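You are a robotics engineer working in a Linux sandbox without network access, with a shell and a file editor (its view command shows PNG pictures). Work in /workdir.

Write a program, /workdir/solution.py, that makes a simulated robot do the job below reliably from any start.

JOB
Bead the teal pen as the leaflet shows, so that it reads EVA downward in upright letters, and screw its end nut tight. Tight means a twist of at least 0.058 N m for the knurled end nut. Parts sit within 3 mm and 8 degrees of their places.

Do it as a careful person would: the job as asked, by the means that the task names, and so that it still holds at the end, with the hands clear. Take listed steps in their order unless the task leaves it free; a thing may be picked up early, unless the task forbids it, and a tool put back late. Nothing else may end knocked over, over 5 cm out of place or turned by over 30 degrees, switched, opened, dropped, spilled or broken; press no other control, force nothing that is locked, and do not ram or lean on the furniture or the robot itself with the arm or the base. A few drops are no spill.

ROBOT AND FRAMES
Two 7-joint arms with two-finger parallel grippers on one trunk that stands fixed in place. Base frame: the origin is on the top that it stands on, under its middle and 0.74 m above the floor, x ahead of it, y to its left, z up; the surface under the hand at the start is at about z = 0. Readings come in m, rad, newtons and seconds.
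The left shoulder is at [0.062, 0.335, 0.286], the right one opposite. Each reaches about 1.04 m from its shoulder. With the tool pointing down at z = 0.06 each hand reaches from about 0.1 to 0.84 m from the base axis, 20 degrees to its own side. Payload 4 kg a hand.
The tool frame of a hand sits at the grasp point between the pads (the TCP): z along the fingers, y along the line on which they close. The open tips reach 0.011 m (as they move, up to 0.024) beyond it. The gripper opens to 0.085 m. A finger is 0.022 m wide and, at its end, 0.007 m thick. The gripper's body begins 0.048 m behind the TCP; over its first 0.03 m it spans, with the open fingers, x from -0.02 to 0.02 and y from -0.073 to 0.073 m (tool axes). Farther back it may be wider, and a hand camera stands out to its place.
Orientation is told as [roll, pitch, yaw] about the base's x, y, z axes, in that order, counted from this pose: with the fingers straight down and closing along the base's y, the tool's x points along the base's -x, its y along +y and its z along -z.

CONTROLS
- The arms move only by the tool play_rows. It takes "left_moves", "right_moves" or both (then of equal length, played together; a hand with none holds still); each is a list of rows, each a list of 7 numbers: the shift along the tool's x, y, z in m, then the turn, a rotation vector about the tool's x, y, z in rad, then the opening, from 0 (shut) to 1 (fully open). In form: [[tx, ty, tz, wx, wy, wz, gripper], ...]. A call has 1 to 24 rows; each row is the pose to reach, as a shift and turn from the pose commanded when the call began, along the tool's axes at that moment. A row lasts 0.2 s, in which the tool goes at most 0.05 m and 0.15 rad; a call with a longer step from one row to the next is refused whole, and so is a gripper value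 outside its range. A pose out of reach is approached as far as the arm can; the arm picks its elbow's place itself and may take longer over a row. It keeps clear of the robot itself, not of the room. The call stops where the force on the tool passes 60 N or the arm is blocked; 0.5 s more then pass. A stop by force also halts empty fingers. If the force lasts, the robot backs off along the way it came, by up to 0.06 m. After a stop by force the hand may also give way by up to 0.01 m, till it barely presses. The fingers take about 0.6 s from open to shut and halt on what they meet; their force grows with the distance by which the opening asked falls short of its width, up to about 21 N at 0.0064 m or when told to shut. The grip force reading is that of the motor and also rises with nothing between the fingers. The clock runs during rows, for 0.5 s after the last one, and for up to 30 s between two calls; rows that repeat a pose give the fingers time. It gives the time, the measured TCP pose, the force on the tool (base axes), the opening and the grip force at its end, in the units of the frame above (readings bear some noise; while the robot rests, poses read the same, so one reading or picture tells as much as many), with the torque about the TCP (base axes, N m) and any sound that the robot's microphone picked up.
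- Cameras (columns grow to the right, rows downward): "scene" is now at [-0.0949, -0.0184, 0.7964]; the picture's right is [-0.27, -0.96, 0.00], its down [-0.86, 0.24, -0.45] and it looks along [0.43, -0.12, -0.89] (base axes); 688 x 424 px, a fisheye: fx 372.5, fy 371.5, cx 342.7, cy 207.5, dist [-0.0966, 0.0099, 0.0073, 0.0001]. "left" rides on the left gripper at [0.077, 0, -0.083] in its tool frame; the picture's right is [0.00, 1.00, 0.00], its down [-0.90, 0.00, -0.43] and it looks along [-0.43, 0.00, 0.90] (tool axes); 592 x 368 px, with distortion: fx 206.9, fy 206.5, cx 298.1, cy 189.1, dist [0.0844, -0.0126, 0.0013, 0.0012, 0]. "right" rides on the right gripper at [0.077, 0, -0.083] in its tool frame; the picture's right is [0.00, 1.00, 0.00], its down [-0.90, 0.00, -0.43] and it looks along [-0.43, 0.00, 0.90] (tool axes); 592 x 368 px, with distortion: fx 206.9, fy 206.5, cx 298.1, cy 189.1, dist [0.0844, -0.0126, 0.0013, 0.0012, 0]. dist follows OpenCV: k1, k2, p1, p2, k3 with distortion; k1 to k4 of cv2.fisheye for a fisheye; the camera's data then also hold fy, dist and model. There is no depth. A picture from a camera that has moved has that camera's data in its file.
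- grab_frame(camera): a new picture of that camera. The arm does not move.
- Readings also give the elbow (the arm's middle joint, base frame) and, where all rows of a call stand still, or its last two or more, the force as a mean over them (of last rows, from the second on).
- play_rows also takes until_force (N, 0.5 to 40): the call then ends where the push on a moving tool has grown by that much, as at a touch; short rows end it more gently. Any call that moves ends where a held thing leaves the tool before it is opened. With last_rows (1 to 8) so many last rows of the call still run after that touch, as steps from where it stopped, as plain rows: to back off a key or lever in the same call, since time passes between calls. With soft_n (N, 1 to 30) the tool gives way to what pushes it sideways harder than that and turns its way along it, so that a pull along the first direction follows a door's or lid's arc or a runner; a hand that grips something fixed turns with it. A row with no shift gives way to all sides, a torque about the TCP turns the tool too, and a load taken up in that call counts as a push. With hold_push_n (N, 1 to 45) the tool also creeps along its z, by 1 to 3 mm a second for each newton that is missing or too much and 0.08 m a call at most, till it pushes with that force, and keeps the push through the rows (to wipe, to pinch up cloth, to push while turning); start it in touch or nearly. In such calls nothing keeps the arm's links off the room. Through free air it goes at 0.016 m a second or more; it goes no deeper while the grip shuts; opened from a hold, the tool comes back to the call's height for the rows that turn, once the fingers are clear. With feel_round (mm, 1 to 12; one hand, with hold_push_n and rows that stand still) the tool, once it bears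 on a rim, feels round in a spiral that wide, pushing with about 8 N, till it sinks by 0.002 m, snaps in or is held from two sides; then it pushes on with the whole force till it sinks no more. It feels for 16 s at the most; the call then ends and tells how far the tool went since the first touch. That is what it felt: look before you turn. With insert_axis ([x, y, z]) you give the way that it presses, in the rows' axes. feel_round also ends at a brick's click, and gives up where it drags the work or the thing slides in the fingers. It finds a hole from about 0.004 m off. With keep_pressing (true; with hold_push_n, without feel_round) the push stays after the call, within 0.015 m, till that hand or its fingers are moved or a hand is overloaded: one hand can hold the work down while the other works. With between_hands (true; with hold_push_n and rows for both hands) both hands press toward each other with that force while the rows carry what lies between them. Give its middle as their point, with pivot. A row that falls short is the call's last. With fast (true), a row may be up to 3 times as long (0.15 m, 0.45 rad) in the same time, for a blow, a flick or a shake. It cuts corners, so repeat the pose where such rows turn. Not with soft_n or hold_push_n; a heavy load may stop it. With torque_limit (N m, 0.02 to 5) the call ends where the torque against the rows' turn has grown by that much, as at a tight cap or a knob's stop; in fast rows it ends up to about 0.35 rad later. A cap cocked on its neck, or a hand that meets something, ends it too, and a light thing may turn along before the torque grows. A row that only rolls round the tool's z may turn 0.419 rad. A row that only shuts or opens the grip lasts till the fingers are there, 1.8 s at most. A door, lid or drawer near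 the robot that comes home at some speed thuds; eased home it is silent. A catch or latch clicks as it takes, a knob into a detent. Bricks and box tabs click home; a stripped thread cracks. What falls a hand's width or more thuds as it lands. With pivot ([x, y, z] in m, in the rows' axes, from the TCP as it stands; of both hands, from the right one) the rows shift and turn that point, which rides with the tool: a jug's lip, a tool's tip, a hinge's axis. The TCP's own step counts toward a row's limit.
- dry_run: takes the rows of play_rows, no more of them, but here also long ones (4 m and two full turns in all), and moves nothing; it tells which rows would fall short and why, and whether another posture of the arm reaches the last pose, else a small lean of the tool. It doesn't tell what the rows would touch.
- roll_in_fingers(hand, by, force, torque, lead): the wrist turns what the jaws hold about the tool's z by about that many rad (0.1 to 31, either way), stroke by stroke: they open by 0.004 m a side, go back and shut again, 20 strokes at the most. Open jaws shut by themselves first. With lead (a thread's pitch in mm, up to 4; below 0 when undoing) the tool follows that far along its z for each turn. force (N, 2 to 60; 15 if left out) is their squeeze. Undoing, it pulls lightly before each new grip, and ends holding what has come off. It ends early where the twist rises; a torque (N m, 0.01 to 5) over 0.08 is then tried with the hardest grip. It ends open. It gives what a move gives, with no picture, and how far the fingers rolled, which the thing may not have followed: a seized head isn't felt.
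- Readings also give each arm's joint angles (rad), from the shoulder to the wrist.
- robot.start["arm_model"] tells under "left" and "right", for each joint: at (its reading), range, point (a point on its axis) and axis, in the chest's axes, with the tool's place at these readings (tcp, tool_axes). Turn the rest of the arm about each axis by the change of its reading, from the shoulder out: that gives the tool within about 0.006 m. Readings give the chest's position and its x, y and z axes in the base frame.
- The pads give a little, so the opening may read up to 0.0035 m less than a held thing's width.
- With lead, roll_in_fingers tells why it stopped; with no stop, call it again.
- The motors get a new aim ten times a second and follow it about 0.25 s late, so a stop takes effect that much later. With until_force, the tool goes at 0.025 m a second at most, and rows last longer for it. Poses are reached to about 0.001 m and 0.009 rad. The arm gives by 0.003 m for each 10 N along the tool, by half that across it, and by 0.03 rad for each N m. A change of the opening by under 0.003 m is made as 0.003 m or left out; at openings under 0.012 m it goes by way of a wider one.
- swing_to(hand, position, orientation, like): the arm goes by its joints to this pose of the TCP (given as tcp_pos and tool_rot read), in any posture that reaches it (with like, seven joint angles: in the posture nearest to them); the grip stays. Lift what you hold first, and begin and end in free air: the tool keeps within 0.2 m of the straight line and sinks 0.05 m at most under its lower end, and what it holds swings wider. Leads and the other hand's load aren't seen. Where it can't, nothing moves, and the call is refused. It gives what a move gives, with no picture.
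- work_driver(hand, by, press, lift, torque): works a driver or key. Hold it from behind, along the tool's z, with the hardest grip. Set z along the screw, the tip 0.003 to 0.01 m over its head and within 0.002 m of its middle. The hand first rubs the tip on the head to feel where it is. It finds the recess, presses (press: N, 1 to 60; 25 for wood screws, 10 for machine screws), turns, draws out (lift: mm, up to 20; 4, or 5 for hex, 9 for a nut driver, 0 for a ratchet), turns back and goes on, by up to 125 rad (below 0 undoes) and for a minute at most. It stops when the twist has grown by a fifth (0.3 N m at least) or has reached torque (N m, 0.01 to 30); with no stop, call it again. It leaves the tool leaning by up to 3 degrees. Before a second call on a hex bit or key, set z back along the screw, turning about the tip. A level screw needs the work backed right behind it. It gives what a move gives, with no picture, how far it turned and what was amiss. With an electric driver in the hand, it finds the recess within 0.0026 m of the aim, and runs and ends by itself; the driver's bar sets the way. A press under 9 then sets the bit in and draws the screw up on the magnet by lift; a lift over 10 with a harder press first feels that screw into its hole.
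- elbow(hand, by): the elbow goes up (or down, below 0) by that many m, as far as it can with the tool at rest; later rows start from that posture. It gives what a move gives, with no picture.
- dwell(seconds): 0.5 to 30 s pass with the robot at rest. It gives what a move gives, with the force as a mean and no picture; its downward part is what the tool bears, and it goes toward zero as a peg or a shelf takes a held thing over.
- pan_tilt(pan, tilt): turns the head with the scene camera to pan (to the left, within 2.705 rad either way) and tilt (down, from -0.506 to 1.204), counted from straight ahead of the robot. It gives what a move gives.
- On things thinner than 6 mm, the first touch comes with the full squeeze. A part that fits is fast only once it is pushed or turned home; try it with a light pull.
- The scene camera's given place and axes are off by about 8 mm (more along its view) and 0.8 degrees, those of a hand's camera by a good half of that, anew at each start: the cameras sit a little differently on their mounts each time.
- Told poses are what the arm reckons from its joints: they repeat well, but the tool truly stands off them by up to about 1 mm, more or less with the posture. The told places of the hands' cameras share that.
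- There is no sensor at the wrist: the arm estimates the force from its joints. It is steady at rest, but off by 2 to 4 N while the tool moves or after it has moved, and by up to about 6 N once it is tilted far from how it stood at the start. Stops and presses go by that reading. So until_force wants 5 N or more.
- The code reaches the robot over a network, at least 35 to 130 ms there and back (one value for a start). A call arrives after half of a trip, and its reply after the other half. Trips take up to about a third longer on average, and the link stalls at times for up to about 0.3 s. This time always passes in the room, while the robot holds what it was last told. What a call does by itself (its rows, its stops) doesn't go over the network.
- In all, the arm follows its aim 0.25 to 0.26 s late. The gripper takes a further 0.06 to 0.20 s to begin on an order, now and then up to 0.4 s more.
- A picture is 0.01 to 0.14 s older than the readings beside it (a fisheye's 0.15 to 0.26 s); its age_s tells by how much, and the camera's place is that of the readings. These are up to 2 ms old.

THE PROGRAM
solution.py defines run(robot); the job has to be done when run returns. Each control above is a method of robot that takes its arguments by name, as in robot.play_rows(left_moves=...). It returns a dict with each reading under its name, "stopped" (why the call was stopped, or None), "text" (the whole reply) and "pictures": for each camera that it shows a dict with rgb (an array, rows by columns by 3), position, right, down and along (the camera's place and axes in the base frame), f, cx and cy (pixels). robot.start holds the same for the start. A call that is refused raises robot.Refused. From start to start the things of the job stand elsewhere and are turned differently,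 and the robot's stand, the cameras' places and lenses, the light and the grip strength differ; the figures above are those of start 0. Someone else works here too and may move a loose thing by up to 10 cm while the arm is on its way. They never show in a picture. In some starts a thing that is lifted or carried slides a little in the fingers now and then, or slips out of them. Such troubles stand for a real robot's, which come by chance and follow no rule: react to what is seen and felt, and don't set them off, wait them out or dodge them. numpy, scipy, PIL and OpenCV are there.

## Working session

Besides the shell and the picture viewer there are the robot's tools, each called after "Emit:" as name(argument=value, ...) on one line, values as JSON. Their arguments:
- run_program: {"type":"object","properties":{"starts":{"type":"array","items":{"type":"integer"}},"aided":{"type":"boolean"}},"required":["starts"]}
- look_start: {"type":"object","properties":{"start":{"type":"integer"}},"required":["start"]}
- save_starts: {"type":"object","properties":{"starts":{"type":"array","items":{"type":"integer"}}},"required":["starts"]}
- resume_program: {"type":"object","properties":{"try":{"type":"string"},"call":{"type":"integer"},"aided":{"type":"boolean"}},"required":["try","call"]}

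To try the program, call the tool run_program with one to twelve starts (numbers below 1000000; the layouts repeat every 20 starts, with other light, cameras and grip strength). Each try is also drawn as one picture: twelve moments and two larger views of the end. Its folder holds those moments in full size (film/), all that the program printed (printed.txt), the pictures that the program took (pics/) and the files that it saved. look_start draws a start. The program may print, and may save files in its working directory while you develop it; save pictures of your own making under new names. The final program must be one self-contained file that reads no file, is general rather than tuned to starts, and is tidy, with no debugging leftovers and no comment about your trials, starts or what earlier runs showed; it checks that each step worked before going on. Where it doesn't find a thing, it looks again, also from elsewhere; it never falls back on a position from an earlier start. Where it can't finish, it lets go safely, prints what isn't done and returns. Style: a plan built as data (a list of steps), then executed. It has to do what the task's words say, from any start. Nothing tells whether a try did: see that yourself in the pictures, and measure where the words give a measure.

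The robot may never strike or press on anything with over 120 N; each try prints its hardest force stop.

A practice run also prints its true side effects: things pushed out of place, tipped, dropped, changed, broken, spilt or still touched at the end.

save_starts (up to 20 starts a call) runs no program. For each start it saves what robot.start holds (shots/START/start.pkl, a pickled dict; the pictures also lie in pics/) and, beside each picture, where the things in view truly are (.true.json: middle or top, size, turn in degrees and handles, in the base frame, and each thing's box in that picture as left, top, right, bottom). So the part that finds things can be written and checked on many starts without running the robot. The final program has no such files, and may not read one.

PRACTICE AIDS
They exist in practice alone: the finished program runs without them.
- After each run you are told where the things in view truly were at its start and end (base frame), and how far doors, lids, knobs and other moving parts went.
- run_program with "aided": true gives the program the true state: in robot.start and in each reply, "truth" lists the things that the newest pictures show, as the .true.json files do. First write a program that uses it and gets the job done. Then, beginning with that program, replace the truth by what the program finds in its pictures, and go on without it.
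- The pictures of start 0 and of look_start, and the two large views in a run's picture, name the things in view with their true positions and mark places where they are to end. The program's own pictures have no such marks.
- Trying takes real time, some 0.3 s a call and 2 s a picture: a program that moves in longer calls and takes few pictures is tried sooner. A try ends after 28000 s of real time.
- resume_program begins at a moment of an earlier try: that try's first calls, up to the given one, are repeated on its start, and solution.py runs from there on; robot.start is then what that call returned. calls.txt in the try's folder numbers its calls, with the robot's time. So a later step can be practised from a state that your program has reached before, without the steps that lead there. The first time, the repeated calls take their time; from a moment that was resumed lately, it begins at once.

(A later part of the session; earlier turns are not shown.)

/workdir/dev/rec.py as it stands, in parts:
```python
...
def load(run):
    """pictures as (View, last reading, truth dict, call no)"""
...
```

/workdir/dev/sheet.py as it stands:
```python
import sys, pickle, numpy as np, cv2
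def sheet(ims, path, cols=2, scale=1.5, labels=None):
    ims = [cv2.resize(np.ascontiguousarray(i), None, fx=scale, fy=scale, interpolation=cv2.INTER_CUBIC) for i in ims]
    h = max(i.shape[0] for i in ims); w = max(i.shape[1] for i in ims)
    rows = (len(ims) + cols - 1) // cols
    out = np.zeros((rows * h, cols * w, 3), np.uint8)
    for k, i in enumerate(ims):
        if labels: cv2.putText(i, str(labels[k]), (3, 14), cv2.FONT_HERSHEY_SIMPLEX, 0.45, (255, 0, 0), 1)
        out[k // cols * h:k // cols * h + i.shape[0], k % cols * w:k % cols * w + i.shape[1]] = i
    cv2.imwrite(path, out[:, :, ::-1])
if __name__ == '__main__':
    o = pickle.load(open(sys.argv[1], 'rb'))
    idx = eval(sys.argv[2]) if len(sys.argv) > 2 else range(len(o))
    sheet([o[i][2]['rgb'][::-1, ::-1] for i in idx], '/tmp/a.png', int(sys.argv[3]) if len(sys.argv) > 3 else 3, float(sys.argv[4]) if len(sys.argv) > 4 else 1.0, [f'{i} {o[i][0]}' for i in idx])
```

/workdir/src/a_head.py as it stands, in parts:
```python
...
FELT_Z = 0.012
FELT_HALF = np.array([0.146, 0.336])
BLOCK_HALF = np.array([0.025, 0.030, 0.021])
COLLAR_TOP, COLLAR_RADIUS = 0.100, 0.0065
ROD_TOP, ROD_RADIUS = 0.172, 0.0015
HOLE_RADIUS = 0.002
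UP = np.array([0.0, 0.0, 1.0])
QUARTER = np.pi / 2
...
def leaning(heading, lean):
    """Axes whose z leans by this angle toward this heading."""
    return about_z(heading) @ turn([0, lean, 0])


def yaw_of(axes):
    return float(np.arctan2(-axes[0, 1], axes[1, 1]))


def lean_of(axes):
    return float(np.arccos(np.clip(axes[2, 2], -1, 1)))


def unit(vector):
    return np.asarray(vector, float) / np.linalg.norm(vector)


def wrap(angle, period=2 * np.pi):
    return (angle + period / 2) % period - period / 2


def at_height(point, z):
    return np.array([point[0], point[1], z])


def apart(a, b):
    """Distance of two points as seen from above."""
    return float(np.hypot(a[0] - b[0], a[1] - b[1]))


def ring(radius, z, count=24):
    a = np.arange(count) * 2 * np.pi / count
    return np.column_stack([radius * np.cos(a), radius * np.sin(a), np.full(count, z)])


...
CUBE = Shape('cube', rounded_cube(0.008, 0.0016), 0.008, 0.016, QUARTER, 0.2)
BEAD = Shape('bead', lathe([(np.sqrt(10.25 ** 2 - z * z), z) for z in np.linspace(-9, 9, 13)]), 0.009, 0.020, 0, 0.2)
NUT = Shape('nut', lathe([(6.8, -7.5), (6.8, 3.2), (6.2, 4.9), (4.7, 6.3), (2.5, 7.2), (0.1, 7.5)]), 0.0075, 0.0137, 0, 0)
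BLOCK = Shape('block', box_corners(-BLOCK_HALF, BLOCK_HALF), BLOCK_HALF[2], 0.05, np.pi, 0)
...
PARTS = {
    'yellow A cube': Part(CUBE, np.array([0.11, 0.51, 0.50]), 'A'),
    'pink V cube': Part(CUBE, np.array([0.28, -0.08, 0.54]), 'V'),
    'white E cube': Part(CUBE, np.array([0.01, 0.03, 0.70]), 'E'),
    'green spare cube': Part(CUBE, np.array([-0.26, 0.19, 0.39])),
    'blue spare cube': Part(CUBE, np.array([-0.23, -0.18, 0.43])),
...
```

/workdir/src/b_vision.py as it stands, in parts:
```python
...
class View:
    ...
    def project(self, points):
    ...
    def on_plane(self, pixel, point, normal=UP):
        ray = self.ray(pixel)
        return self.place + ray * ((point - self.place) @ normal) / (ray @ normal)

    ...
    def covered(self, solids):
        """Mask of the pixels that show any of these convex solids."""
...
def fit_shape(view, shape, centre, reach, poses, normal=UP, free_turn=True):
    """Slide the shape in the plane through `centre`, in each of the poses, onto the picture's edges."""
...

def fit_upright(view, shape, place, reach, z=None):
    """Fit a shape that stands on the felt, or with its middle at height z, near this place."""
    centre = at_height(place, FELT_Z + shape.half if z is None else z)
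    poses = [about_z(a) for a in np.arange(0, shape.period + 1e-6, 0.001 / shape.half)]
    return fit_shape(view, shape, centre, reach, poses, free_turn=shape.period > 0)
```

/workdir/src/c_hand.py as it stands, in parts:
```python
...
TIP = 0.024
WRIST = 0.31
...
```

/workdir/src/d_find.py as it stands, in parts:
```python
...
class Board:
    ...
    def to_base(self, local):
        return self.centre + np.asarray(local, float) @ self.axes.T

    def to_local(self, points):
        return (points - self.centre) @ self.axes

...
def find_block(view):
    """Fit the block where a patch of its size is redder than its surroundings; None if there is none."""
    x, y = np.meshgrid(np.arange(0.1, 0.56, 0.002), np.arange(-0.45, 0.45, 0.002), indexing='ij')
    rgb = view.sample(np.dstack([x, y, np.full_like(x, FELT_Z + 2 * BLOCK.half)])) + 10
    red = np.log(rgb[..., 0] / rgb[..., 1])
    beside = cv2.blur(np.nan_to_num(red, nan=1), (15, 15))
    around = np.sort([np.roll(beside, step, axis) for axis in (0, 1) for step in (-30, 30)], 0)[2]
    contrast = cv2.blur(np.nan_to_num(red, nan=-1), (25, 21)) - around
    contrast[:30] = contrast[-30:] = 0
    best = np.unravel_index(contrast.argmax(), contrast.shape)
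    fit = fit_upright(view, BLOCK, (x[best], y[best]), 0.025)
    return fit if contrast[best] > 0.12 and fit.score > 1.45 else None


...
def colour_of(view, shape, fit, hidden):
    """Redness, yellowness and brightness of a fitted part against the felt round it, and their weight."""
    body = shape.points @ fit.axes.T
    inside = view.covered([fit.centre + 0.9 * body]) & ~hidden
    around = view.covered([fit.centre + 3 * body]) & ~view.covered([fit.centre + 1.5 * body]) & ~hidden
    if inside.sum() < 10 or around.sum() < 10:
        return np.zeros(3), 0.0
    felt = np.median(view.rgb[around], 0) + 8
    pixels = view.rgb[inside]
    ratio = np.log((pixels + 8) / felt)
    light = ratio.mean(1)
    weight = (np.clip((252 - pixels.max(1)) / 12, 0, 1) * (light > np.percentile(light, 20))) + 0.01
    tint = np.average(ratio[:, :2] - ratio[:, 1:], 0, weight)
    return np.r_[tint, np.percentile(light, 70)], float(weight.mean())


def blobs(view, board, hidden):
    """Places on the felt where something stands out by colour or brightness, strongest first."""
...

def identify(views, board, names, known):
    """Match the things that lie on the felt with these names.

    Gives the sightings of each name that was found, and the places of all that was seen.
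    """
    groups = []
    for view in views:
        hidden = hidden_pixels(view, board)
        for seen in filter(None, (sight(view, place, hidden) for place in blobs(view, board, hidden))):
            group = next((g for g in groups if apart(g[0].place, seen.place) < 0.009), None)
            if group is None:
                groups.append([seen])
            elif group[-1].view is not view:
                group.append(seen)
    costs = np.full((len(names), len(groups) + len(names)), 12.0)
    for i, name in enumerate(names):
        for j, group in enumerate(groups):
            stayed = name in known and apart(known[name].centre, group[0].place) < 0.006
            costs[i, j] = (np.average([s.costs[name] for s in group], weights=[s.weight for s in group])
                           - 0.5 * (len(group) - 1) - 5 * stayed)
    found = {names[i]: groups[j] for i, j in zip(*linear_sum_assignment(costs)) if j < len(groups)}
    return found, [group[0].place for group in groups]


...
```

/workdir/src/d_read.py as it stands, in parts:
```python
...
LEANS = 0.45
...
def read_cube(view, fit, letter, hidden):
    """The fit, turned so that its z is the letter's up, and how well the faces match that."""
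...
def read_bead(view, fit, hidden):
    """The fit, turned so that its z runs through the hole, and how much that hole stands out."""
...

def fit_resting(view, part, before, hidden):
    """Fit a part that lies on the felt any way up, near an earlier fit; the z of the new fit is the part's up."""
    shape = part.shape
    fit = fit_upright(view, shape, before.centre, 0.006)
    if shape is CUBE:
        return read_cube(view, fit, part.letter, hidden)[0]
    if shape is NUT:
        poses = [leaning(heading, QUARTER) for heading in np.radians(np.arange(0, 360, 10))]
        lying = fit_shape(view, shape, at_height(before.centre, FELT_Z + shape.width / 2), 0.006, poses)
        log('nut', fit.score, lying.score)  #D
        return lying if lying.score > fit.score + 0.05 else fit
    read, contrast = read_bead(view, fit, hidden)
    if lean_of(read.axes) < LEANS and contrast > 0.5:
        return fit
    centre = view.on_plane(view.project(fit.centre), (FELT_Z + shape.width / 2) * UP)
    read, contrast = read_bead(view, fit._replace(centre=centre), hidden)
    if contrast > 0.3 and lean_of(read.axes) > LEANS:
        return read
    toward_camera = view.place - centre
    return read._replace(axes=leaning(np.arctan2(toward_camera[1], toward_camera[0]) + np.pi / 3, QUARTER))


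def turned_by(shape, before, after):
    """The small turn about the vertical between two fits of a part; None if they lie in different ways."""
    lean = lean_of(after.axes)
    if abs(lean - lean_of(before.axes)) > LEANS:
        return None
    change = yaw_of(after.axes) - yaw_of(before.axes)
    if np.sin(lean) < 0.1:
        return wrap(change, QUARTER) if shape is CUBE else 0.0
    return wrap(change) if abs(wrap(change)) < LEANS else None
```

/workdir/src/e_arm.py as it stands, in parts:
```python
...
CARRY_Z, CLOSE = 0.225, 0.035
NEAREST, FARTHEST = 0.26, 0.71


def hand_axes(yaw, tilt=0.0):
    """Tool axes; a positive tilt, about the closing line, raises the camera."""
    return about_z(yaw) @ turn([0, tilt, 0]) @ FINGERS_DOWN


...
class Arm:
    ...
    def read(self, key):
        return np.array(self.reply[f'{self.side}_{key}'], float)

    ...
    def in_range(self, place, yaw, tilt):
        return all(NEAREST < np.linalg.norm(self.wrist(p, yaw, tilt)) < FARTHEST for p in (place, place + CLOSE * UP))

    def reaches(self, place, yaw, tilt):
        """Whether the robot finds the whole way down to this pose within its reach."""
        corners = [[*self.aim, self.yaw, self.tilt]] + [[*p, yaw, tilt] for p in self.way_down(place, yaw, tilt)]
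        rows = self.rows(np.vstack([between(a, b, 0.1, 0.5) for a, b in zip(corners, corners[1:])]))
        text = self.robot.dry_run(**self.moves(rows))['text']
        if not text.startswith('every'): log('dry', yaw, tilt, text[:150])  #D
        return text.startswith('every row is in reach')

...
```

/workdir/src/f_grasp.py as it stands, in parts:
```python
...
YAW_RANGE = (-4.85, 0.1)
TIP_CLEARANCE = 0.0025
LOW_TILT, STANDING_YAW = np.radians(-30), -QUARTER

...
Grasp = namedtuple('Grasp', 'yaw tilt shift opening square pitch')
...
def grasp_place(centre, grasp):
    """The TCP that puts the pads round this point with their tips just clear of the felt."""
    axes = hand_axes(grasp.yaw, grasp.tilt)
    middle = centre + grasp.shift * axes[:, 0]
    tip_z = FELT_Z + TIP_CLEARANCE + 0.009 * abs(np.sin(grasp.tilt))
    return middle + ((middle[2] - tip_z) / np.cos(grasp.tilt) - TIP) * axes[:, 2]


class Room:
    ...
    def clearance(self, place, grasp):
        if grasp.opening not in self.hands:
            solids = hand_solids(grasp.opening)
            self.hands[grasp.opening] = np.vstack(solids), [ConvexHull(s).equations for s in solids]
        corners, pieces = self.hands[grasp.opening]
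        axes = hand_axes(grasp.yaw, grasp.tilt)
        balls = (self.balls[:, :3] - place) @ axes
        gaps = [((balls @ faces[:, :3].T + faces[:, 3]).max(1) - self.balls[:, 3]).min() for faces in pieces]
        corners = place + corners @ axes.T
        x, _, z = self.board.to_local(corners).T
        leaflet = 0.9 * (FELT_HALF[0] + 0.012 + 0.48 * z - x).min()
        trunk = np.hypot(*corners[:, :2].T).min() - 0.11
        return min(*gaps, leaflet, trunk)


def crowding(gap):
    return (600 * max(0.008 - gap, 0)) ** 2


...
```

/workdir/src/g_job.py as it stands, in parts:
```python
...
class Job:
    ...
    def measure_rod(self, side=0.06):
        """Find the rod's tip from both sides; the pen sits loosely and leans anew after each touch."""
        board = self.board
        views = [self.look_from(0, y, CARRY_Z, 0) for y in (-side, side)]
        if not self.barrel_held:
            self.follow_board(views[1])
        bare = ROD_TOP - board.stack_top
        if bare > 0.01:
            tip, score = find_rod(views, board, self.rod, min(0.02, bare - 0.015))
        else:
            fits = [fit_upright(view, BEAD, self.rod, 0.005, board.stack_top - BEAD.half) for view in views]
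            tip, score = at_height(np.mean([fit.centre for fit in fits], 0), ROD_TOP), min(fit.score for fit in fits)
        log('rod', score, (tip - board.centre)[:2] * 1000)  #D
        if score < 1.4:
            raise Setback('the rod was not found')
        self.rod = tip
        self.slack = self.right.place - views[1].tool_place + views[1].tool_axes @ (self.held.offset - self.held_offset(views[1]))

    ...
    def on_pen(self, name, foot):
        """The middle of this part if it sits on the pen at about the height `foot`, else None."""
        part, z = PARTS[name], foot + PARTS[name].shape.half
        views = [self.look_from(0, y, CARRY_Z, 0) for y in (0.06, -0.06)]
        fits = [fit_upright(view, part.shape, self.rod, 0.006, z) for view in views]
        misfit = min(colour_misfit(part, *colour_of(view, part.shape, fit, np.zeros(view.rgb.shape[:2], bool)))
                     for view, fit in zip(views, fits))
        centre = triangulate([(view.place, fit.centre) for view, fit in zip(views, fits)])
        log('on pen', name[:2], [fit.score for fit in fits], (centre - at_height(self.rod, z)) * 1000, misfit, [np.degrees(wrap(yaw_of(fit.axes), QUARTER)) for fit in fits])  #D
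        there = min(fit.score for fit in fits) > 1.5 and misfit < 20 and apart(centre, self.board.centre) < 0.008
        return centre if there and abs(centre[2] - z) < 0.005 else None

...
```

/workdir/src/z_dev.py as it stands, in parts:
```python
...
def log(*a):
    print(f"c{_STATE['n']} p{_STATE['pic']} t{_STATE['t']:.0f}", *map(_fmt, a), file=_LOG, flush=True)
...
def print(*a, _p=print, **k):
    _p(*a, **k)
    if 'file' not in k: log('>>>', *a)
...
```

```bash
cd /workdir; for s in 75 78 68; do echo == $s; cut -c1-210 runs/021_start$s/log.txt; done
```

```text
== 75
c4 p-1 t17 skip 0.06 0.12 -105 w0.41 wy-0.14 gap-20
c4 p-1 t17 skip 0.06 0.12 -135 w0.40 wy-0.07 gap-10
c5 p-1 t20    ! ['right hand out of reach, approached as far as the arm can: row 13 (row 13: joint 6 at its end (1 is at the sho']
c5 p-1 t20 fail 0.06 0.12 -165 w0.49 wy0.05 gap7 the right arm fell short of a pose
c6 p-1 t21    ! ['right hand out of reach, approached as far as the arm can: row 1 (row 1: joint 6 at its end (1 is at the shoul']
c6 p-1 t21 fail 0.06 0.12 -195 w0.62 wy0.19 gap41 the right arm fell short of a pose
c7 p-1 t22    ! ['right hand out of reach, approached as far as the arm can: row 1 (row 1: joint 6 at its end (1 is at the shoul']
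c7 p-1 t22 fail 0.0 0.21 -105 w0.44 wy-0.05 gap7 the right arm fell short of a pose
c8 p-1 t23    ! ['right hand out of reach, approached as far as the arm can: row 1 (row 1: joint 6 at its end (1 is at the shoul']
c8 p-1 t23 fail 0.0 0.21 -135 w0.46 wy0.02 gap25 the right arm fell short of a pose
c9 p-1 t24    ! ['right hand out of reach, approached as far as the arm can: row 1 (row 1: joint 6 at its end (1 is at the shoul']
c9 p-1 t24 fail 0.0 0.21 -165 w0.57 wy0.14 gap70 the right arm fell short of a pose
c10 p-1 t25    ! ['right hand out of reach, approached as far as the arm can: row 1 (row 1: joint 6 at its end (1 is at the shoul']
c10 p-1 t25 fail 0.0 0.21 -195 w0.70 wy0.28 gap128 the right arm fell short of a pose
c10 p-1 t25 skip -0.06 0.12 -105 w0.34 wy-0.14 gap2
c10 p-1 t25 skip -0.06 0.12 -135 w0.36 wy-0.07 gap-61
c10 p-1 t25 skip -0.06 0.12 -165 w0.48 wy0.05 gap-33
c11 p-1 t25    ! ['right hand out of reach, approached as far as the arm can: row 1 (row 1: joint 6 at its end (1 is at the shoul']
c11 p-1 t25 fail -0.06 0.12 -195 w0.61 wy0.19 gap50 the right arm fell short of a pose
c11 p-1 t25 skip 0.06 -0.12 -105 w0.31 wy-0.38 gap48
c11 p-1 t25 skip 0.06 -0.12 -135 w0.22 wy-0.31 gap54
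c11 p-1 t25 skip 0.06 -0.12 -165 w0.27 wy-0.19 gap24
c11 p-1 t25 skip 0.06 -0.12 -195 w0.39 wy-0.05 gap-8
c11 p-1 t25 skip 0.06 -0.21 -105 w0.31 wy-0.47 gap64
c11 p-1 t25 skip 0.06 -0.21 -135 w0.20 wy-0.40 gap70
c11 p-1 t25 skip 0.06 -0.21 -165 w0.20 wy-0.28 gap74
c11 p-1 t25 skip 0.06 -0.21 -195 w0.31 wy-0.14 gap1
c11 p-1 t25 real 26.82
== 78
c3 p-1 t37 skip 0.06 0.12 -105 w0.32 wy-0.14 gap-20
c3 p-1 t37 skip 0.06 0.12 -135 w0.24 wy-0.07 gap-10
c3 p-1 t37 skip 0.06 0.12 -165 w0.30 wy0.05 gap3
c3 p-1 t37 skip 0.06 0.12 -195 w0.43 wy0.19 gap3
c8 p-1 t46 ok 0.0 0.21 -105 w0.30 wy-0.05 gap7 [0.3649 -0.296 0.5629] [0.472 -0.2611 0.3542] [-0.10 1.42 -0.99 2.33 0.05 -0.82 1.33]
c14 p-1 t57 ok 0.0 0.21 -135 w0.28 wy0.02 gap40 [0.1219 -0.0691 0.677] [0.2161 0.118 0.4991] [1.14 1.04 0.04 2.44 -0.28 -1.36 -0.14]
c15 p-1 t59 skip 0.0 0.21 -165 w0.37 wy0.14 gap-68
c20 p-1 t70 ok 0.0 0.21 -195 w0.51 wy0.28 gap28 [-0.0239 0.0768 0.5819] [-0.013 0.162 0.469] [1.78 1.11 0.49 1.69 0.84 0.84 -2.48]
c21 p-1 t72 skip -0.06 0.12 -105 w0.21 wy-0.14 gap2
c21 p-1 t72 skip -0.06 0.12 -135 w0.18 wy-0.07 gap28
c21 p-1 t72 skip -0.06 0.12 -165 w0.28 wy0.05 gap-72
c21 p-1 t72 skip -0.06 0.12 -195 w0.42 wy0.19 gap-72
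c21 p-1 t72 skip 0.06 -0.12 -105 w0.35 wy-0.38 gap48
c21 p-1 t72 skip 0.06 -0.12 -135 w0.22 wy-0.31 gap54
c21 p-1 t72 skip 0.06 -0.12 -165 w0.14 wy-0.19 gap41
c21 p-1 t72 skip 0.06 -0.12 -195 w0.22 wy-0.05 gap7
c21 p-1 t72 skip 0.06 -0.21 -105 w0.40 wy-0.47 gap64
c21 p-1 t72 skip 0.06 -0.21 -135 w0.27 wy-0.40 gap70
c21 p-1 t72 skip 0.06 -0.21 -165 w0.15 wy-0.28 gap74
c21 p-1 t72 skip 0.06 -0.21 -195 w0.16 wy-0.14 gap74
c21 p-1 t72 real 71.32
== 68
c4 p-1 t16 skip 0.06 0.12 -105 w0.34 wy-0.14 gap-20
c4 p-1 t16 skip 0.06 0.12 -135 w0.33 wy-0.07 gap-10
c4 p-1 t16 skip 0.06 0.12 -165 w0.43 wy0.05 gap-36
c9 p-1 t27 ok 0.06 0.12 -195 w0.56 wy0.19 gap41 [-0.015 -0.04 0.5491] [-0.009 0.0261 0.44] [1.76 1.19 0.54 1.45 0.69 0.92 -2.27]
c15 p-1 t39 ok 0.0 0.21 -105 w0.38 wy-0.05 gap7 [0.2349 -0.2211 0.642] [0.3189 -0.1089 0.5018] [0.79 1.04 -0.33 2.11 0.18 -0.95 0.32]
c16 p-1 t40 skip 0.0 0.21 -135 w0.40 wy0.02 gap-42
c18 p-1 t44 dry -2.88 1.047 right hand would fall short: row 5 (row 5: the arm would meet the robot's body; short by 0.003 m and 0.052 rad; another posture of the arm reaches the
c18 p-1 t44 unreach 0.0 0.21 -165 w0.51 wy0.14 gap9
c20 p-1 t45 dry -3.403 1.047 right hand would fall short: row 5, 6, 7, 8 (row 5: the arm would meet the robot's body; short by 0.007 m and 0.157 rad; no clear posture reaches the 
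c20 p-1 t45 unreach 0.0 0.21 -195 w0.65 wy0.28 gap128
c20 p-1 t45 skip -0.06 0.12 -105 w0.27 wy-0.14 gap2
c20 p-1 t45 skip -0.06 0.12 -135 w0.31 wy-0.07 gap-72
c20 p-1 t45 skip -0.06 0.12 -165 w0.43 wy0.05 gap-67
c23 p-1 t51    ! ["right hand out of reach, approached as far as the arm can: row 18 (row 18: the arm would meet the robot's body"]
c23 p-1 t51 fail -0.06 0.12 -195 w0.57 wy0.19 gap50 the right arm fell short of a pose
c23 p-1 t51 skip 0.06 -0.12 -105 w0.26 wy-0.38 gap48
c23 p-1 t51 skip 0.06 -0.12 -135 w0.16 wy-0.31 gap54
c23 p-1 t51 skip 0.06 -0.12 -165 w0.20 wy-0.19 gap32
c23 p-1 t51 skip 0.06 -0.12 -195 w0.33 wy-0.05 gap-58
c23 p-1 t51 skip 0.06 -0.21 -105 w0.28 wy-0.47 gap64
c23 p-1 t51 skip 0.06 -0.21 -135 w0.16 wy-0.40 gap70
c23 p-1 t51 skip 0.06 -0.21 -165 w0.14 wy-0.28 gap74
c23 p-1 t51 skip 0.06 -0.21 -195 w0.25 wy-0.14 gap-16
c23 p-1 t51 real 53.65
```

```bash
cd /workdir; cat > /tmp/a.py <<'E'
exec(open('/workdir/dev/rec.py').read())
import os
n=0
for run in sorted(os.listdir('runs')):
    if not os.path.exists(f'runs/{run}/rec.pkl') or run[:3]<'012': continue
    try: start,rec=pickle.load(open(f'runs/{run}/rec.pkl','rb'))
    except Exception as e: continue
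    T={}
    pen=None
    for i,(k,kw,r) in enumerate(rec):
        for t in r.get('truth') or []: T[t['name'].split()[0]]=t
        if 'left the tool' in (r.get('stopped') or '') and 'teal' in T:
            pen=np.array(T['teal']['centre']); before=dict(T); after={}
            for k2,kw2,r2 in rec[i+1:i+22]:
                if k2=='grab_frame':
                    for t in r2.get('truth') or []: after.setdefault(t['name'].split()[0],t)
            p=np.array(r['right_tcp_pos'])
            # which part: the one nearest to the hand at the last shut
            j=max(j for j in range(i) if rec[j][0]=='play_rows' and 'right_moves' in rec[j][1] and rec[j][1]['right_moves'][0][6]>0)
            q=np.array(rec[j][2]['right_tcp_pos'])
            Tj={}
            for k2,kw2,r2 in rec[:j+2]:
                for t in r2.get('truth') or []: Tj[t['name'].split()[0]]=t
            nm=min((x for x in Tj if x in('yellow','pink','white','purple','knurled')),key=lambda x:apart(Tj[x]['centre'],q))
            a=after.get(nm)
            print(run[:3],run[9:],nm[:4],'hand',np.round((p-pen*[1,1,0])*1000).astype(int),'lands',None if not a else (np.round((np.array(a['centre'])-pen*[1,1,0])*1000).astype(int).tolist(),a.get('tilt')))
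            n+=1
            if n>70: raise SystemExit
E
python3 /tmp/a.py
```

```text
013 46 whit hand [ 34 -83 221] lands ([37, -87, 20], 0)
014 42 whit hand [  2 -59 215] lands ([18, -58, 20], 0)
014 53 knur hand [ -1   0 224] lands ([0, 0, 178], 0)
014 59 knur hand [  3  -1 227] lands ([0, -3, 177], 2)
018 68 pink hand [  0   3 215] lands ([-59, -30, 20], 90)
018 68 pink hand [-14  42 220] lands ([-18, 61, 20], 0)
018 68 purp hand [  57 -100  225] lands ([71, -107, 22], 110)
018 75 purp hand [ -3   1 212] lands ([-73, 88, 21], 180)
018 78 pink hand [-13  63 222] lands ([-18, 88, 20], 0)
018 78 pink hand [-11  30 221] lands ([-15, 46, 20], 0)
018 78 whit hand [  1  -5 214] lands ([-38, -109, 20], 0)
020 68 pink hand [ -5  63 225] lands ([-2, 61, 20], 0)
020 68 whit hand [-35 119 205] lands ([-34, 122, 20], 0)
020 68 purp hand [-28  -1 225] lands ([-89, -19, 22], 97)
020 72 yell hand [ 69  28 104] lands ([64, 28, 20], 0)
020 72 pink hand [ 31  98 224] lands ([32, 99, 20], 0)
020 72 whit hand [  0  64 100] lands ([-1, 57, 20], 0)
020 75 whit hand [ -2 -60 225] lands ([-31, -66, 20], 90)
020 75 whit hand [ -29 -119  115] lands ([-9, -119, 20], 90)
020 75 whit hand [  -3 -119  225] lands ([9, -119, 20], 90)
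020 78 pink hand [ 38  60 225] lands ([41, 77, 20], 0)
020 78 whit hand [ -1 -60 225] lands ([0, -60, 20], 0)
020 78 knur hand [ -4 -57 225] lands ([-9, -77, 20], 0)
```

```bash
cd /workdir; cat > /tmp/a.py <<'E'
exec(open('/workdir/dev/rec.py').read())
P,rec=load('020_start68')
for i in [67,69,70,71,83,84]:
    k,kw,r=rec[i-1]
    if 'right_elbow' in r: print(i,k,np.round(r['right_tcp_pos'],4).tolist(),np.round(r['right_tool_rot'],2),r['right_force'],r['right_wrist_torque'],(r['stopped'] or '')[:150])
for i in (21,22,23,24,25): print(i,{k:np.round(v['centre'],4).tolist() for k,v in P[i][2].items() if k in('pink','teal','white','yellow')})
E
python3 /tmp/a.py; for s in 64 72 78; do grep -h ">>>\|!\|square\|roll\|pull\|left \[" runs/020_start$s/log.txt | cut -c1-200; echo; done
```

```text
67 play_rows [0.3125, 0.0936, 0.0743] [ 0.   -0.2  -1.59] [1.5, -2.2, -1.3] [0.17, 0.14, 0.07] 
69 play_rows [0.3128, 0.0959, 0.0594] [ 0.   -0.2  -1.56] [-0.6, -2.1, -1.3] [0.16, -0.08, 0.04] 
70 play_rows [0.3125, 0.0963, 0.0536] [ 0.   -0.2  -1.56] [-0.2, -0.4, -0.2] [0.04, -0.1, 0.04] stopped in row 4 (right hand): the force on the tool changed by as much as was asked; the commanded pose now lies on the row's line, as far along as t
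71 play_rows [0.3124, 0.0953, 0.0536] [ 0.   -0.2  -1.56] [0.2, 0.0, -0.2] [-0.03, -0.03, 0.01] 
83 play_rows [0.3122, 0.0949, 0.0599] [ 0.   -0.2  -1.54] [0.9, -1.5, 0.2] [0.26, 0.02, -0.04] 
84 play_rows [0.3123, 0.0951, 0.0395] [ 0.   -0.2  -1.54] [0.9, -1.7, -1.9] [0.21, 0.15, -0.1] 
21 {'yellow': [0.315, 0.03, 0.108], 'pink': [0.313, 0.091, 0.02], 'white': [0.383, 0.051, 0.02], 'teal': [0.315, 0.03, 0.094]}
22 {'yellow': [0.314, 0.029, 0.108], 'pink': [0.313, 0.091, 0.02], 'white': [0.383, 0.051, 0.02], 'teal': [0.315, 0.03, 0.094]}
23 {'yellow': [0.314, 0.029, 0.108], 'pink': [0.313, 0.091, 0.02], 'white': [0.383, 0.051, 0.02], 'teal': [0.315, 0.03, 0.094]}
24 {'yellow': [0.314, 0.029, 0.108], 'pink': [0.313, 0.091, 0.02], 'white': [0.383, 0.051, 0.02], 'teal': [0.315, 0.03, 0.094]}
25 {'yellow': [0.314, 0.029, 0.108], 'pink': [0.313, 0.091, 0.02], 'white': [0.383, 0.051, 0.02], 'teal': [0.315, 0.03, 0.094]}
c144 p42 t210 left [-0.21 1.25 -0.18 2.18 1.65 -1.24 0.27] [0.4498 0.4182 0.419]
c146 p42 t216 left [0.0001 0.0021 0.0782] [-1.20 -2.90 2.30] [0.24 0.52 0.07] 0.0116
c158 p46 t234 pull 1.6 [-2.60 0.10 -5.20] False
c162 p46 t290    ! ['fingers rolled: 12.008', 'strokes: 5']
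c162 p46 t290 roll [0.3652 -0.0211 0.1961] None 12.01 -2.292
c164 p47 t349    ! ['fingers rolled: 12.008', 'strokes: 5']
c164 p47 t349 roll [0.3662 -0.021 0.1943] None 12.01 -1.703
c166 p48 t403    ! ['fingers rolled: 8.709', 'strokes: 6', 'stopped: the twist at the wrist rose to the torque asked for']
c166 p48 t403 roll [0.3652 -0.0211 0.193] the twist at the wrist rose to the torque asked for 8.709 -0.389
c168 p49 t416    ! ['fingers rolled: 0.279', 'strokes: 2', 'stopped: the twist at the wrist rose to the torque asked for']
c168 p49 t416 roll [0.3661 -0.0218 0.1927] the twist at the wrist rose to the torque asked for 0.279 -0.749
c172 p50 t420 left [-0.09 1.29 -0.27 2.16 1.48 -1.20 0.31] [0.461 0.3718 0.4048]
c174 p50 t425 square 0.0156 [-0.0001 0.0025 0.1166] [1.00 -1.50 2.50]
c176 p51 t427 left [-0.10 1.18 -0.29 2.22 1.47 -1.19 0.26] [0.446 0.3761 0.447]
c178 p51 t430 square 0.0156 [0.0002 0.0015 0.131] [0.30 -2.30 1.40]
c189 p54 t448 >>> Done.

c27 p7 t56    ! ['stopped in row 4 (right hand): the held thing left the tool; the commanded pose is now the measured one']
c27 p7 t56 >>> thread the A: the right arm was stopped: the held thing left the tool
c90 p23 t133    ! ['heard: thud', 'stopped in row 11 (right hand): the held thing left the tool; the commanded pose is now the measured one']
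c90 p23 t133 >>> thread the V: the right arm was stopped: the held thing left the tool
c135 p37 t187    ! ['stopped in row 4 (right hand): the held thing left the tool; the commanded pose is now the measured one']
c135 p37 t187 >>> thread the E: the right arm was stopped: the held thing left the tool
c247 p65 t327 left [-0.39 1.26 -0.21 2.19 1.80 -1.18 0.24] [0.4271 0.489 0.417]
c249 p65 t332 left [0.0005 0.0019 0.078] [-0.60 -2.30 -2.40] [-0.33 -0.17 0.08] 0.0115
c261 p69 t350 pull 2.1 [0.70 0.30 -5.50] False
c265 p69 t405    ! ['fingers rolled: 12.008', 'strokes: 5']
c265 p69 t405 roll [0.3644 0.0274 0.193] None 12.01 -2.388
c267 p70 t464    ! ['fingers rolled: 12.008', 'strokes: 5']
c267 p70 t464 roll [0.365 0.0277 0.1917] None 12.01 -1.812
c269 p71 t516    ! ['fingers rolled: 8.535', 'strokes: 6', 'stopped: the twist at the wrist rose to the torque asked for']
c269 p71 t516 roll [0.365 0.0278 0.1913] the twist at the wrist rose to the torque asked for 8.535 -0.298
c271 p72 t529    ! ['fingers rolled: 0.436', 'strokes: 2', 'stopped: the twist at the wrist rose to the torque asked for']
c271 p72 t529 roll [0.3648 0.028 0.1909] the twist at the wrist rose to the torque asked for 0.436 -0.723
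c275 p73 t534 left [-0.29 1.31 -0.31 2.19 1.62 -1.11 0.31] [0.4471 0.4509 0.3979]
c277 p73 t538 square 0.0156 [-0.0003 0.0023 0.1162] [-0.10 -4.10 -2.80]
c279 p74 t540 left [-0.30 1.20 -0.34 2.25 1.62 -1.10 0.26] [0.432 0.4519 0.44]
c281 p74 t543 square 0.0156 [0.0002 0.002 0.1319] [-1.40 -5.30 -3.80]
c292 p77 t561 >>> Done.

c49 p15 t92 >>> thread the V: the pink V cube is no longer where it was seen
c66 p20 t117    ! ['heard: thud', 'stopped in row 9 (right hand): the held thing left the tool; the commanded pose is now the measured one']
c66 p20 t117 >>> thread the V: the right arm was stopped: the held thing left the tool
c109 p33 t173    ! ['heard: thud']
c111 p34 t173    ! ['stopped in row 1 (right hand): the held thing left the tool; the commanded pose is now the measured one']
c111 p34 t173 >>> thread the E: the right arm was stopped: the held thing left the tool
c216 p61 t303    ! ['heard: thud', 'stopped in row 9 (right hand): the held thing left the tool; the commanded pose is now the measured one']
c216 p61 t303 >>> start the end nut: the right arm was stopped: the held thing left the tool
c258 p69 t352 left [0.10 1.25 -0.20 2.17 1.32 -1.32 0.31] [0.458 0.295 0.418]
c260 p69 t357 left [-0.0004 0.0014 0.0785] [-2.60 -1.40 2.10] [-0.04 0.16 0.29] 0.0115
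c272 p73 t374 pull 2 [-0.70 0.40 -7.40] False
c276 p73 t427    ! ['fingers rolled: 12.008', 'strokes: 5']
c276 p73 t427 roll [0.366 -0.1204 0.1962] None 12.01 -2.412
c278 p74 t483    ! ['fingers rolled: 12.008', 'strokes: 5']
c278 p74 t483 roll [0.3662 -0.1212 0.1951] None 12.01 -1.855
c280 p75 t536    ! ['fingers rolled: 8.604', 'strokes: 6', 'stopped: the twist at the wrist rose to the torque asked for']
c280 p75 t536 roll [0.3662 -0.1209 0.1943] the twist at the wrist rose to the torque asked for 8.604 -1.002
c282 p76 t549    ! ['fingers rolled: 0.279', 'strokes: 2', 'stopped: the twist at the wrist rose to the torque asked for']
c282 p76 t549 roll [0.3662 -0.1209 0.1942] the twist at the wrist rose to the torque asked for 0.279 -1.326
c286 p77 t553 left [0.21 1.27 -0.27 2.09 1.19 -1.27 0.29] [0.4541 0.2509 0.4099]
c288 p77 t557 square 0.0155 [-0 0.0018 0.1161] [-2.80 -1.40 -1.80]
c290 p78 t559 left [0.20 1.18 -0.30 2.14 1.18 -1.25 0.25] [0.4412 0.2601 0.4499]
c292 p78 t562 square 0.0155 [-0.0002 0.0022 0.1316] [-1.60 -2.10 -0.40]
c303 p81 t581 >>> Done.
```

```bash
cd /workdir; cp -r src /tmp/src_020; python3 - <<'E'
import re
def sub(f,a,b,n=1):
    s=open(f).read(); assert s.count(a)>=1,(f,a); assert n==0 or s.count(a)==n,(f,a,s.count(a)); open(f,'w').write(s.replace(a,b))
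# floor
sub('src/a_head.py','BLOCK_HALF = np.array([0.025, 0.030, 0.021])\n','BLOCK_HALF = np.array([0.025, 0.030, 0.021])\nBLOCK_TOP = FELT_Z + 2 * BLOCK_HALF[2]\n')
sub('src/a_head.py','def ring(radius','''def floor_under(centre):
    """Height of what a loose part rests on: the felt, or the block if it fell there."""
    return BLOCK_TOP if centre[2] > BLOCK_TOP else FELT_Z


def ring(radius''')
sub('src/b_vision.py','''def fit_upright(view, shape, place, reach, z=None):
    """Fit a shape that stands on the felt, or with its middle at height z, near this place."""
    centre = at_height(place, FELT_Z + shape.half if z is None else z)''','''def fit_upright(view, shape, place, reach, foot=None):
    """Fit a shape that stands near this place, on what is under it or at the height `foot`."""
    centre = at_height(place, (foot or floor_under(place)) + shape.half)''')
sub('src/d_find.py',"np.full_like(x, FELT_Z + 2 * BLOCK.half)","np.full_like(x, BLOCK_TOP)")
sub('src/d_find.py',"(x[best], y[best]), 0.025)","(x[best], y[best], 0), 0.025)")
sub('src/d_find.py',"inside = view.covered([fit.centre + 0.9 * body]) & ~hidden","inside = view.covered([fit.centre + 0.9 * body]) & ~(hidden & (fit.centre[2] < BLOCK_TOP))")
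sub('src/d_find.py','''def identify(views, board, names, known):
    """Match the things that lie on the felt with these names.
''','''def identify(views, board, names, known, on_block=False):
    """Match the things that lie on the felt, and on the block if asked, with these names.
''')
sub('src/d_find.py','''        for seen in filter(None, (sight(view, place, hidden) for place in blobs(view, board, hidden))):
''','''        places = blobs(view, board, hidden) + on_block * list(board.to_base(ring(0.021, BLOCK_TOP + CUBE.half, 12)))
        for seen in filter(None, (sight(view, place, hidden) for place in places)):
''')
sub('src/g_job.py',"0.005, board.stack_top - BEAD.half)","0.005, board.stack_top - 2 * BEAD.half)")
sub('src/g_job.py',"self.rod, 0.006, z) for view","self.rod, 0.006, foot) for view")

s=open('src/d_read.py').read()
a=s.index('def fit_resting'); b=s.index('def turned_by')
s=s[:a]+'''def fit_resting(view, part, before, hidden):
    """Fit a loose part, any way up, near an earlier fit; the z of the new fit is the part's up."""
    shape, floor = part.shape, floor_under(before.centre)
    hidden = hidden & (floor == FELT_Z)
    fit = fit_upright(view, shape, before.centre, 0.006)
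    if shape is CUBE:
        return read_cube(view, fit, part.letter, hidden)[0]
    if shape is NUT:
        poses = [leaning(heading, QUARTER) for heading in np.radians(np.arange(0, 360, 10))]
        lying = fit_shape(view, shape, at_height(before.centre, floor + shape.width / 2), 0.006, poses)
        log('nut', fit.score, lying.score)  #D
        return lying if lying.score > fit.score + 0.05 else fit
    read, contrast = read_bead(view, fit, hidden)
    if lean_of(read.axes) < LEANS and contrast > 0.5:
        return fit
    centre = view.on_plane(view.project(fit.centre), (floor + shape.width / 2) * UP)
    read, contrast = read_bead(view, fit._replace(centre=centre), hidden)
    if contrast > 0.3 and lean_of(read.axes) > LEANS:
        return read
    # No hole shows: an earlier reading holds if it says so too, else the hole runs across the view.
    toward_camera = unit(view.place - centre)
    if lean_of(before.axes) > LEANS and abs(before.axes[:, 2] @ toward_camera) < 0.7:
        return read._replace(axes=before.axes)
    return read._replace(axes=leaning(heading_of(toward_camera) + QUARTER, QUARTER))


'''+s[b:]
open('src/d_read.py','w').write(s)
sub('src/a_head.py','def yaw_of(axes):','''def heading_of(vector):
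    return float(np.arctan2(vector[1], vector[0]))


def yaw_of(axes):''')

sub('src/e_arm.py','NEAREST, FARTHEST = 0.26, 0.71\n','UPPER_ARM, FOREARM = 0.421, 0.314\nNEAREST, FARTHEST = 0.26, 0.71\n')
sub('src/e_arm.py','''    def reaches(self''','''    def strain(self, place, yaw, tilt):
        """How far the wrist is from a comfortable bend, with the elbow up."""
        wrist = self.wrist(place, yaw, tilt)
        length, along = np.linalg.norm(wrist), unit(wrist)
        cos = (length ** 2 + FOREARM ** 2 - UPPER_ARM ** 2) / (2 * length * FOREARM)
        forearm = cos * along - np.sqrt(1 - cos ** 2) * unit(UP - along[2] * along)
        return max(abs(np.arccos(forearm @ hand_axes(yaw, tilt)[:, 2]) - 1.25) - 0.5, 0)

    def reaches(self''')

s=open('src/f_grasp.py').read()
s=s.replace("LOW_TILT, STANDING_YAW = np.radians(-30), -QUARTER","LOW_TILT, HIGH_TILT, STANDING_YAW = np.radians([-32, 43, -50])")
s=s.replace('with their tips just clear of the felt','with their tips just clear of the floor').replace("tip_z = FELT_Z + TIP","tip_z = floor_under(centre) + TIP")
s=s.replace('''        return min(*gaps, leaflet, trunk)
''','''        # The elbow swings out beyond a leaning wrist, and nothing is known of the room beside the board.
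        side = self.board.to_local(place - WRIST * axes[:, 2])[1] + FELT_HALF[1] + 0.01 - 0.16 * abs(np.sin(grasp.tilt))
        return min(*gaps, leaflet, trunk, side)
''')
a=s.index('def crowding')
s=s[:a]+'''def awkwardness(arm, room, place, grasp, margin=0.008):
    """The cost of a pose for its want of room and its strain on the arm; infinite if it cannot be taken."""
    if not (YAW_RANGE[0] < grasp.yaw < YAW_RANGE[1] and arm.in_range(place, grasp.yaw, grasp.tilt)):
        return np.inf
    gap = room.clearance(place, grasp)
    return 23 * max(1 - gap / margin, 0) ** 2 + 5 * arm.strain(place, grasp.yaw, grasp.tilt) if gap > 0.0015 else np.inf


def standing_grasps(shape, axes):
    """Grasps after which a pitch of the hand turns a fallen part so far that it settles upright, or half way."""
    heading, lean = yaw_of(axes), lean_of(axes)
    if lean > 3 * QUARTER / 2:
        ends = [(heading + k * QUARTER, QUARTER) for k in range(4)]
    elif shape is BEAD:
        ends = [(heading, lean), (heading + np.pi, np.pi - lean)]
    else:
        ends = [(heading, lean)]
    return [Grasp(wrap(toward - np.pi - np.mean(YAW_RANGE)) + np.mean(YAW_RANGE), LOW_TILT, 0.0,
                  round(shape.width + 0.018, 3), False, min(pitch, HIGH_TILT - LOW_TILT))
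            for toward, pitch in ends if pitch < QUARTER + 0.15]


def rate_grasps(arm, room, shape, fit):
    """The ways to take a part, best first: square from above if there is room, else leaning or askew."""
    upright = lean_of(fit.axes) < LEANS
    period = QUARTER if shape is CUBE else np.pi if shape is NUT and not upright else 0
    rated = [] if upright else [(abs(grasp.yaw - STANDING_YAW) - 12, grasp) for grasp in standing_grasps(shape, fit.axes)]
    first = yaw_of(fit.axes) % np.radians(15) if period else 0.0
    for yaw in np.arange(first - 2 * np.pi, YAW_RANGE[1], np.radians(15)):
        askew = abs(wrap(yaw - yaw_of(fit.axes), period)) if period else 0.0
        width = shape.width + 0.005 * np.sin(2 * askew)
        for tilt, shift, slack in product((0, 0.2, -0.2, 0.4, -0.4, 0.6), (0, 0.005, -0.005), (0.018, 0.009)):
            square = upright and askew < 0.01 and not tilt and not shift
            cost = (slack < 0.01) + 0.4 * abs(yaw + 0.5) + 6 * (not square) + 4 * abs(tilt) + 160 * abs(shift) + 6 * askew
            rated.append((cost, Grasp(yaw, tilt, shift, round(width + slack, 3), square, 0.0)))
    places = [grasp_place(fit.centre, grasp) for _, grasp in rated]
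    return ranked((cost + awkwardness(arm, room, place, grasp), place, grasp)
                  for (cost, grasp), place in zip(rated, places))


def rate_releases(arm, room, held):
    """The ways to put a held part on a free spot, best first; a fallen one is laid ready to be stood up."""
    board, shape, tilt = room.board, PARTS[held.name].shape, held.grasp.tilt + held.grasp.pitch
    rated = []
    for x, y in product(np.arange(-0.06, 0.061, 0.03), np.arange(-0.24, 0.241, 0.03)):
        spot = board.to_base([x, y, 0])
        free = min([apart(spot, other) for other in room.others], default=1)
        if apart(spot, board.centre) < 0.11 or free < 0.035 or not 0.32 < apart(spot, arm.shoulder) < 0.58:
            continue
        for yaw in np.arange(YAW_RANGE[0] + 0.14, YAW_RANGE[1], np.radians(15)):
            grasp, axes = held.grasp._replace(yaw=yaw, tilt=tilt), hand_axes(yaw, tilt)
            axis = axes @ held.axis
            spot[2] = FELT_Z + shape.half * abs(axis[2]) + shape.width / 2 * np.hypot(*axis[:2])
            place = spot - axes @ held.offset
            place[2] = max(place[2], FELT_Z + 0.0015 + TIP * np.cos(tilt) + 0.011 * abs(np.sin(tilt)))
            cost = (awkwardness(arm, room, place, grasp, 0.016) + 3 * apart(place, arm.aim) + 60 * max(0.07 - free, 0)
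                    + 0.1 * abs(yaw - arm.yaw) + 2 * bool(grasp.pitch) * abs(yaw - STANDING_YAW))
            if axis[2] < np.cos(LEANS) and not grasp.pitch:
                cost += min(awkwardness(arm, room, grasp_place(spot, then), then, 0.024) + 3 * abs(then.yaw - STANDING_YAW)
                            for then in standing_grasps(shape, along(axis)))
            rated.append((cost, place, grasp))
    return ranked(rated)


def ranked(options):
    return sorted((option for option in options if option[0] < np.inf), key=lambda option: option[0])
'''
open('src/f_grasp.py','w').write(s)
sub('src/a_head.py','def yaw_of(axes):','''def along(axis):
    """Axes with this z."""
    return leaning(heading_of(axis), np.arccos(np.clip(axis[2], -1, 1)))


def yaw_of(axes):''')
sub('src/e_arm.py',"length, along = np.linalg.norm(wrist), unit(wrist)","length, out = np.linalg.norm(wrist), unit(wrist)")
sub('src/e_arm.py',"forearm = cos * along - np.sqrt(1 - cos ** 2) * unit(UP - along[2] * along)","forearm = cos * out - np.sqrt(1 - cos ** 2) * unit(UP - out[2] * out)")
E
grep -n "along" src/*.py | cut -c1-140
```

```text
src/a_head.py:53:def along(axis):
src/b_vision.py:17:        axes = np.column_stack([picture[key] for key in ('right', 'down', 'along')])
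src/b_vision.py:95:    along = np.r_[0, np.cumsum(np.hypot(*np.diff(hull, axis=0).T))]
src/b_vision.py:96:    steps = along[np.argmin(hull[:, 1] + 1e-3 * hull[:, 0])] + np.arange(count) * along[-1] / count
src/b_vision.py:99:        return np.column_stack([np.interp(t % along[-1], along, hull[:, i]) for i in (0, 1)])
src/d_find.py:152:        along = unit(view.project(guess - 0.001 * UP) - view.project(guess))
src/d_find.py:153:        normals = np.tile([along[1], -along[0]], (len(shares), 1))
src/d_read.py:13:        along = np.clip((points - start) @ (end - start) / (np.sum((end - start) ** 2) + 1e-9), 0, 1)
src/d_read.py:14:        gaps.append(np.linalg.norm(points - start - along[..., None] * (end - start), axis=-1))
src/f_grasp.py:9:# `shift` sets the pads off along the tool's x; a `square` grasp is fit for threading;
src/f_grasp.py:118:                            for then in standing_grasps(shape, along(axis)))
src/g_job.py:233:        """Where the held part's middle is in the tool frame; it may have slid a little along the fingers."""
```

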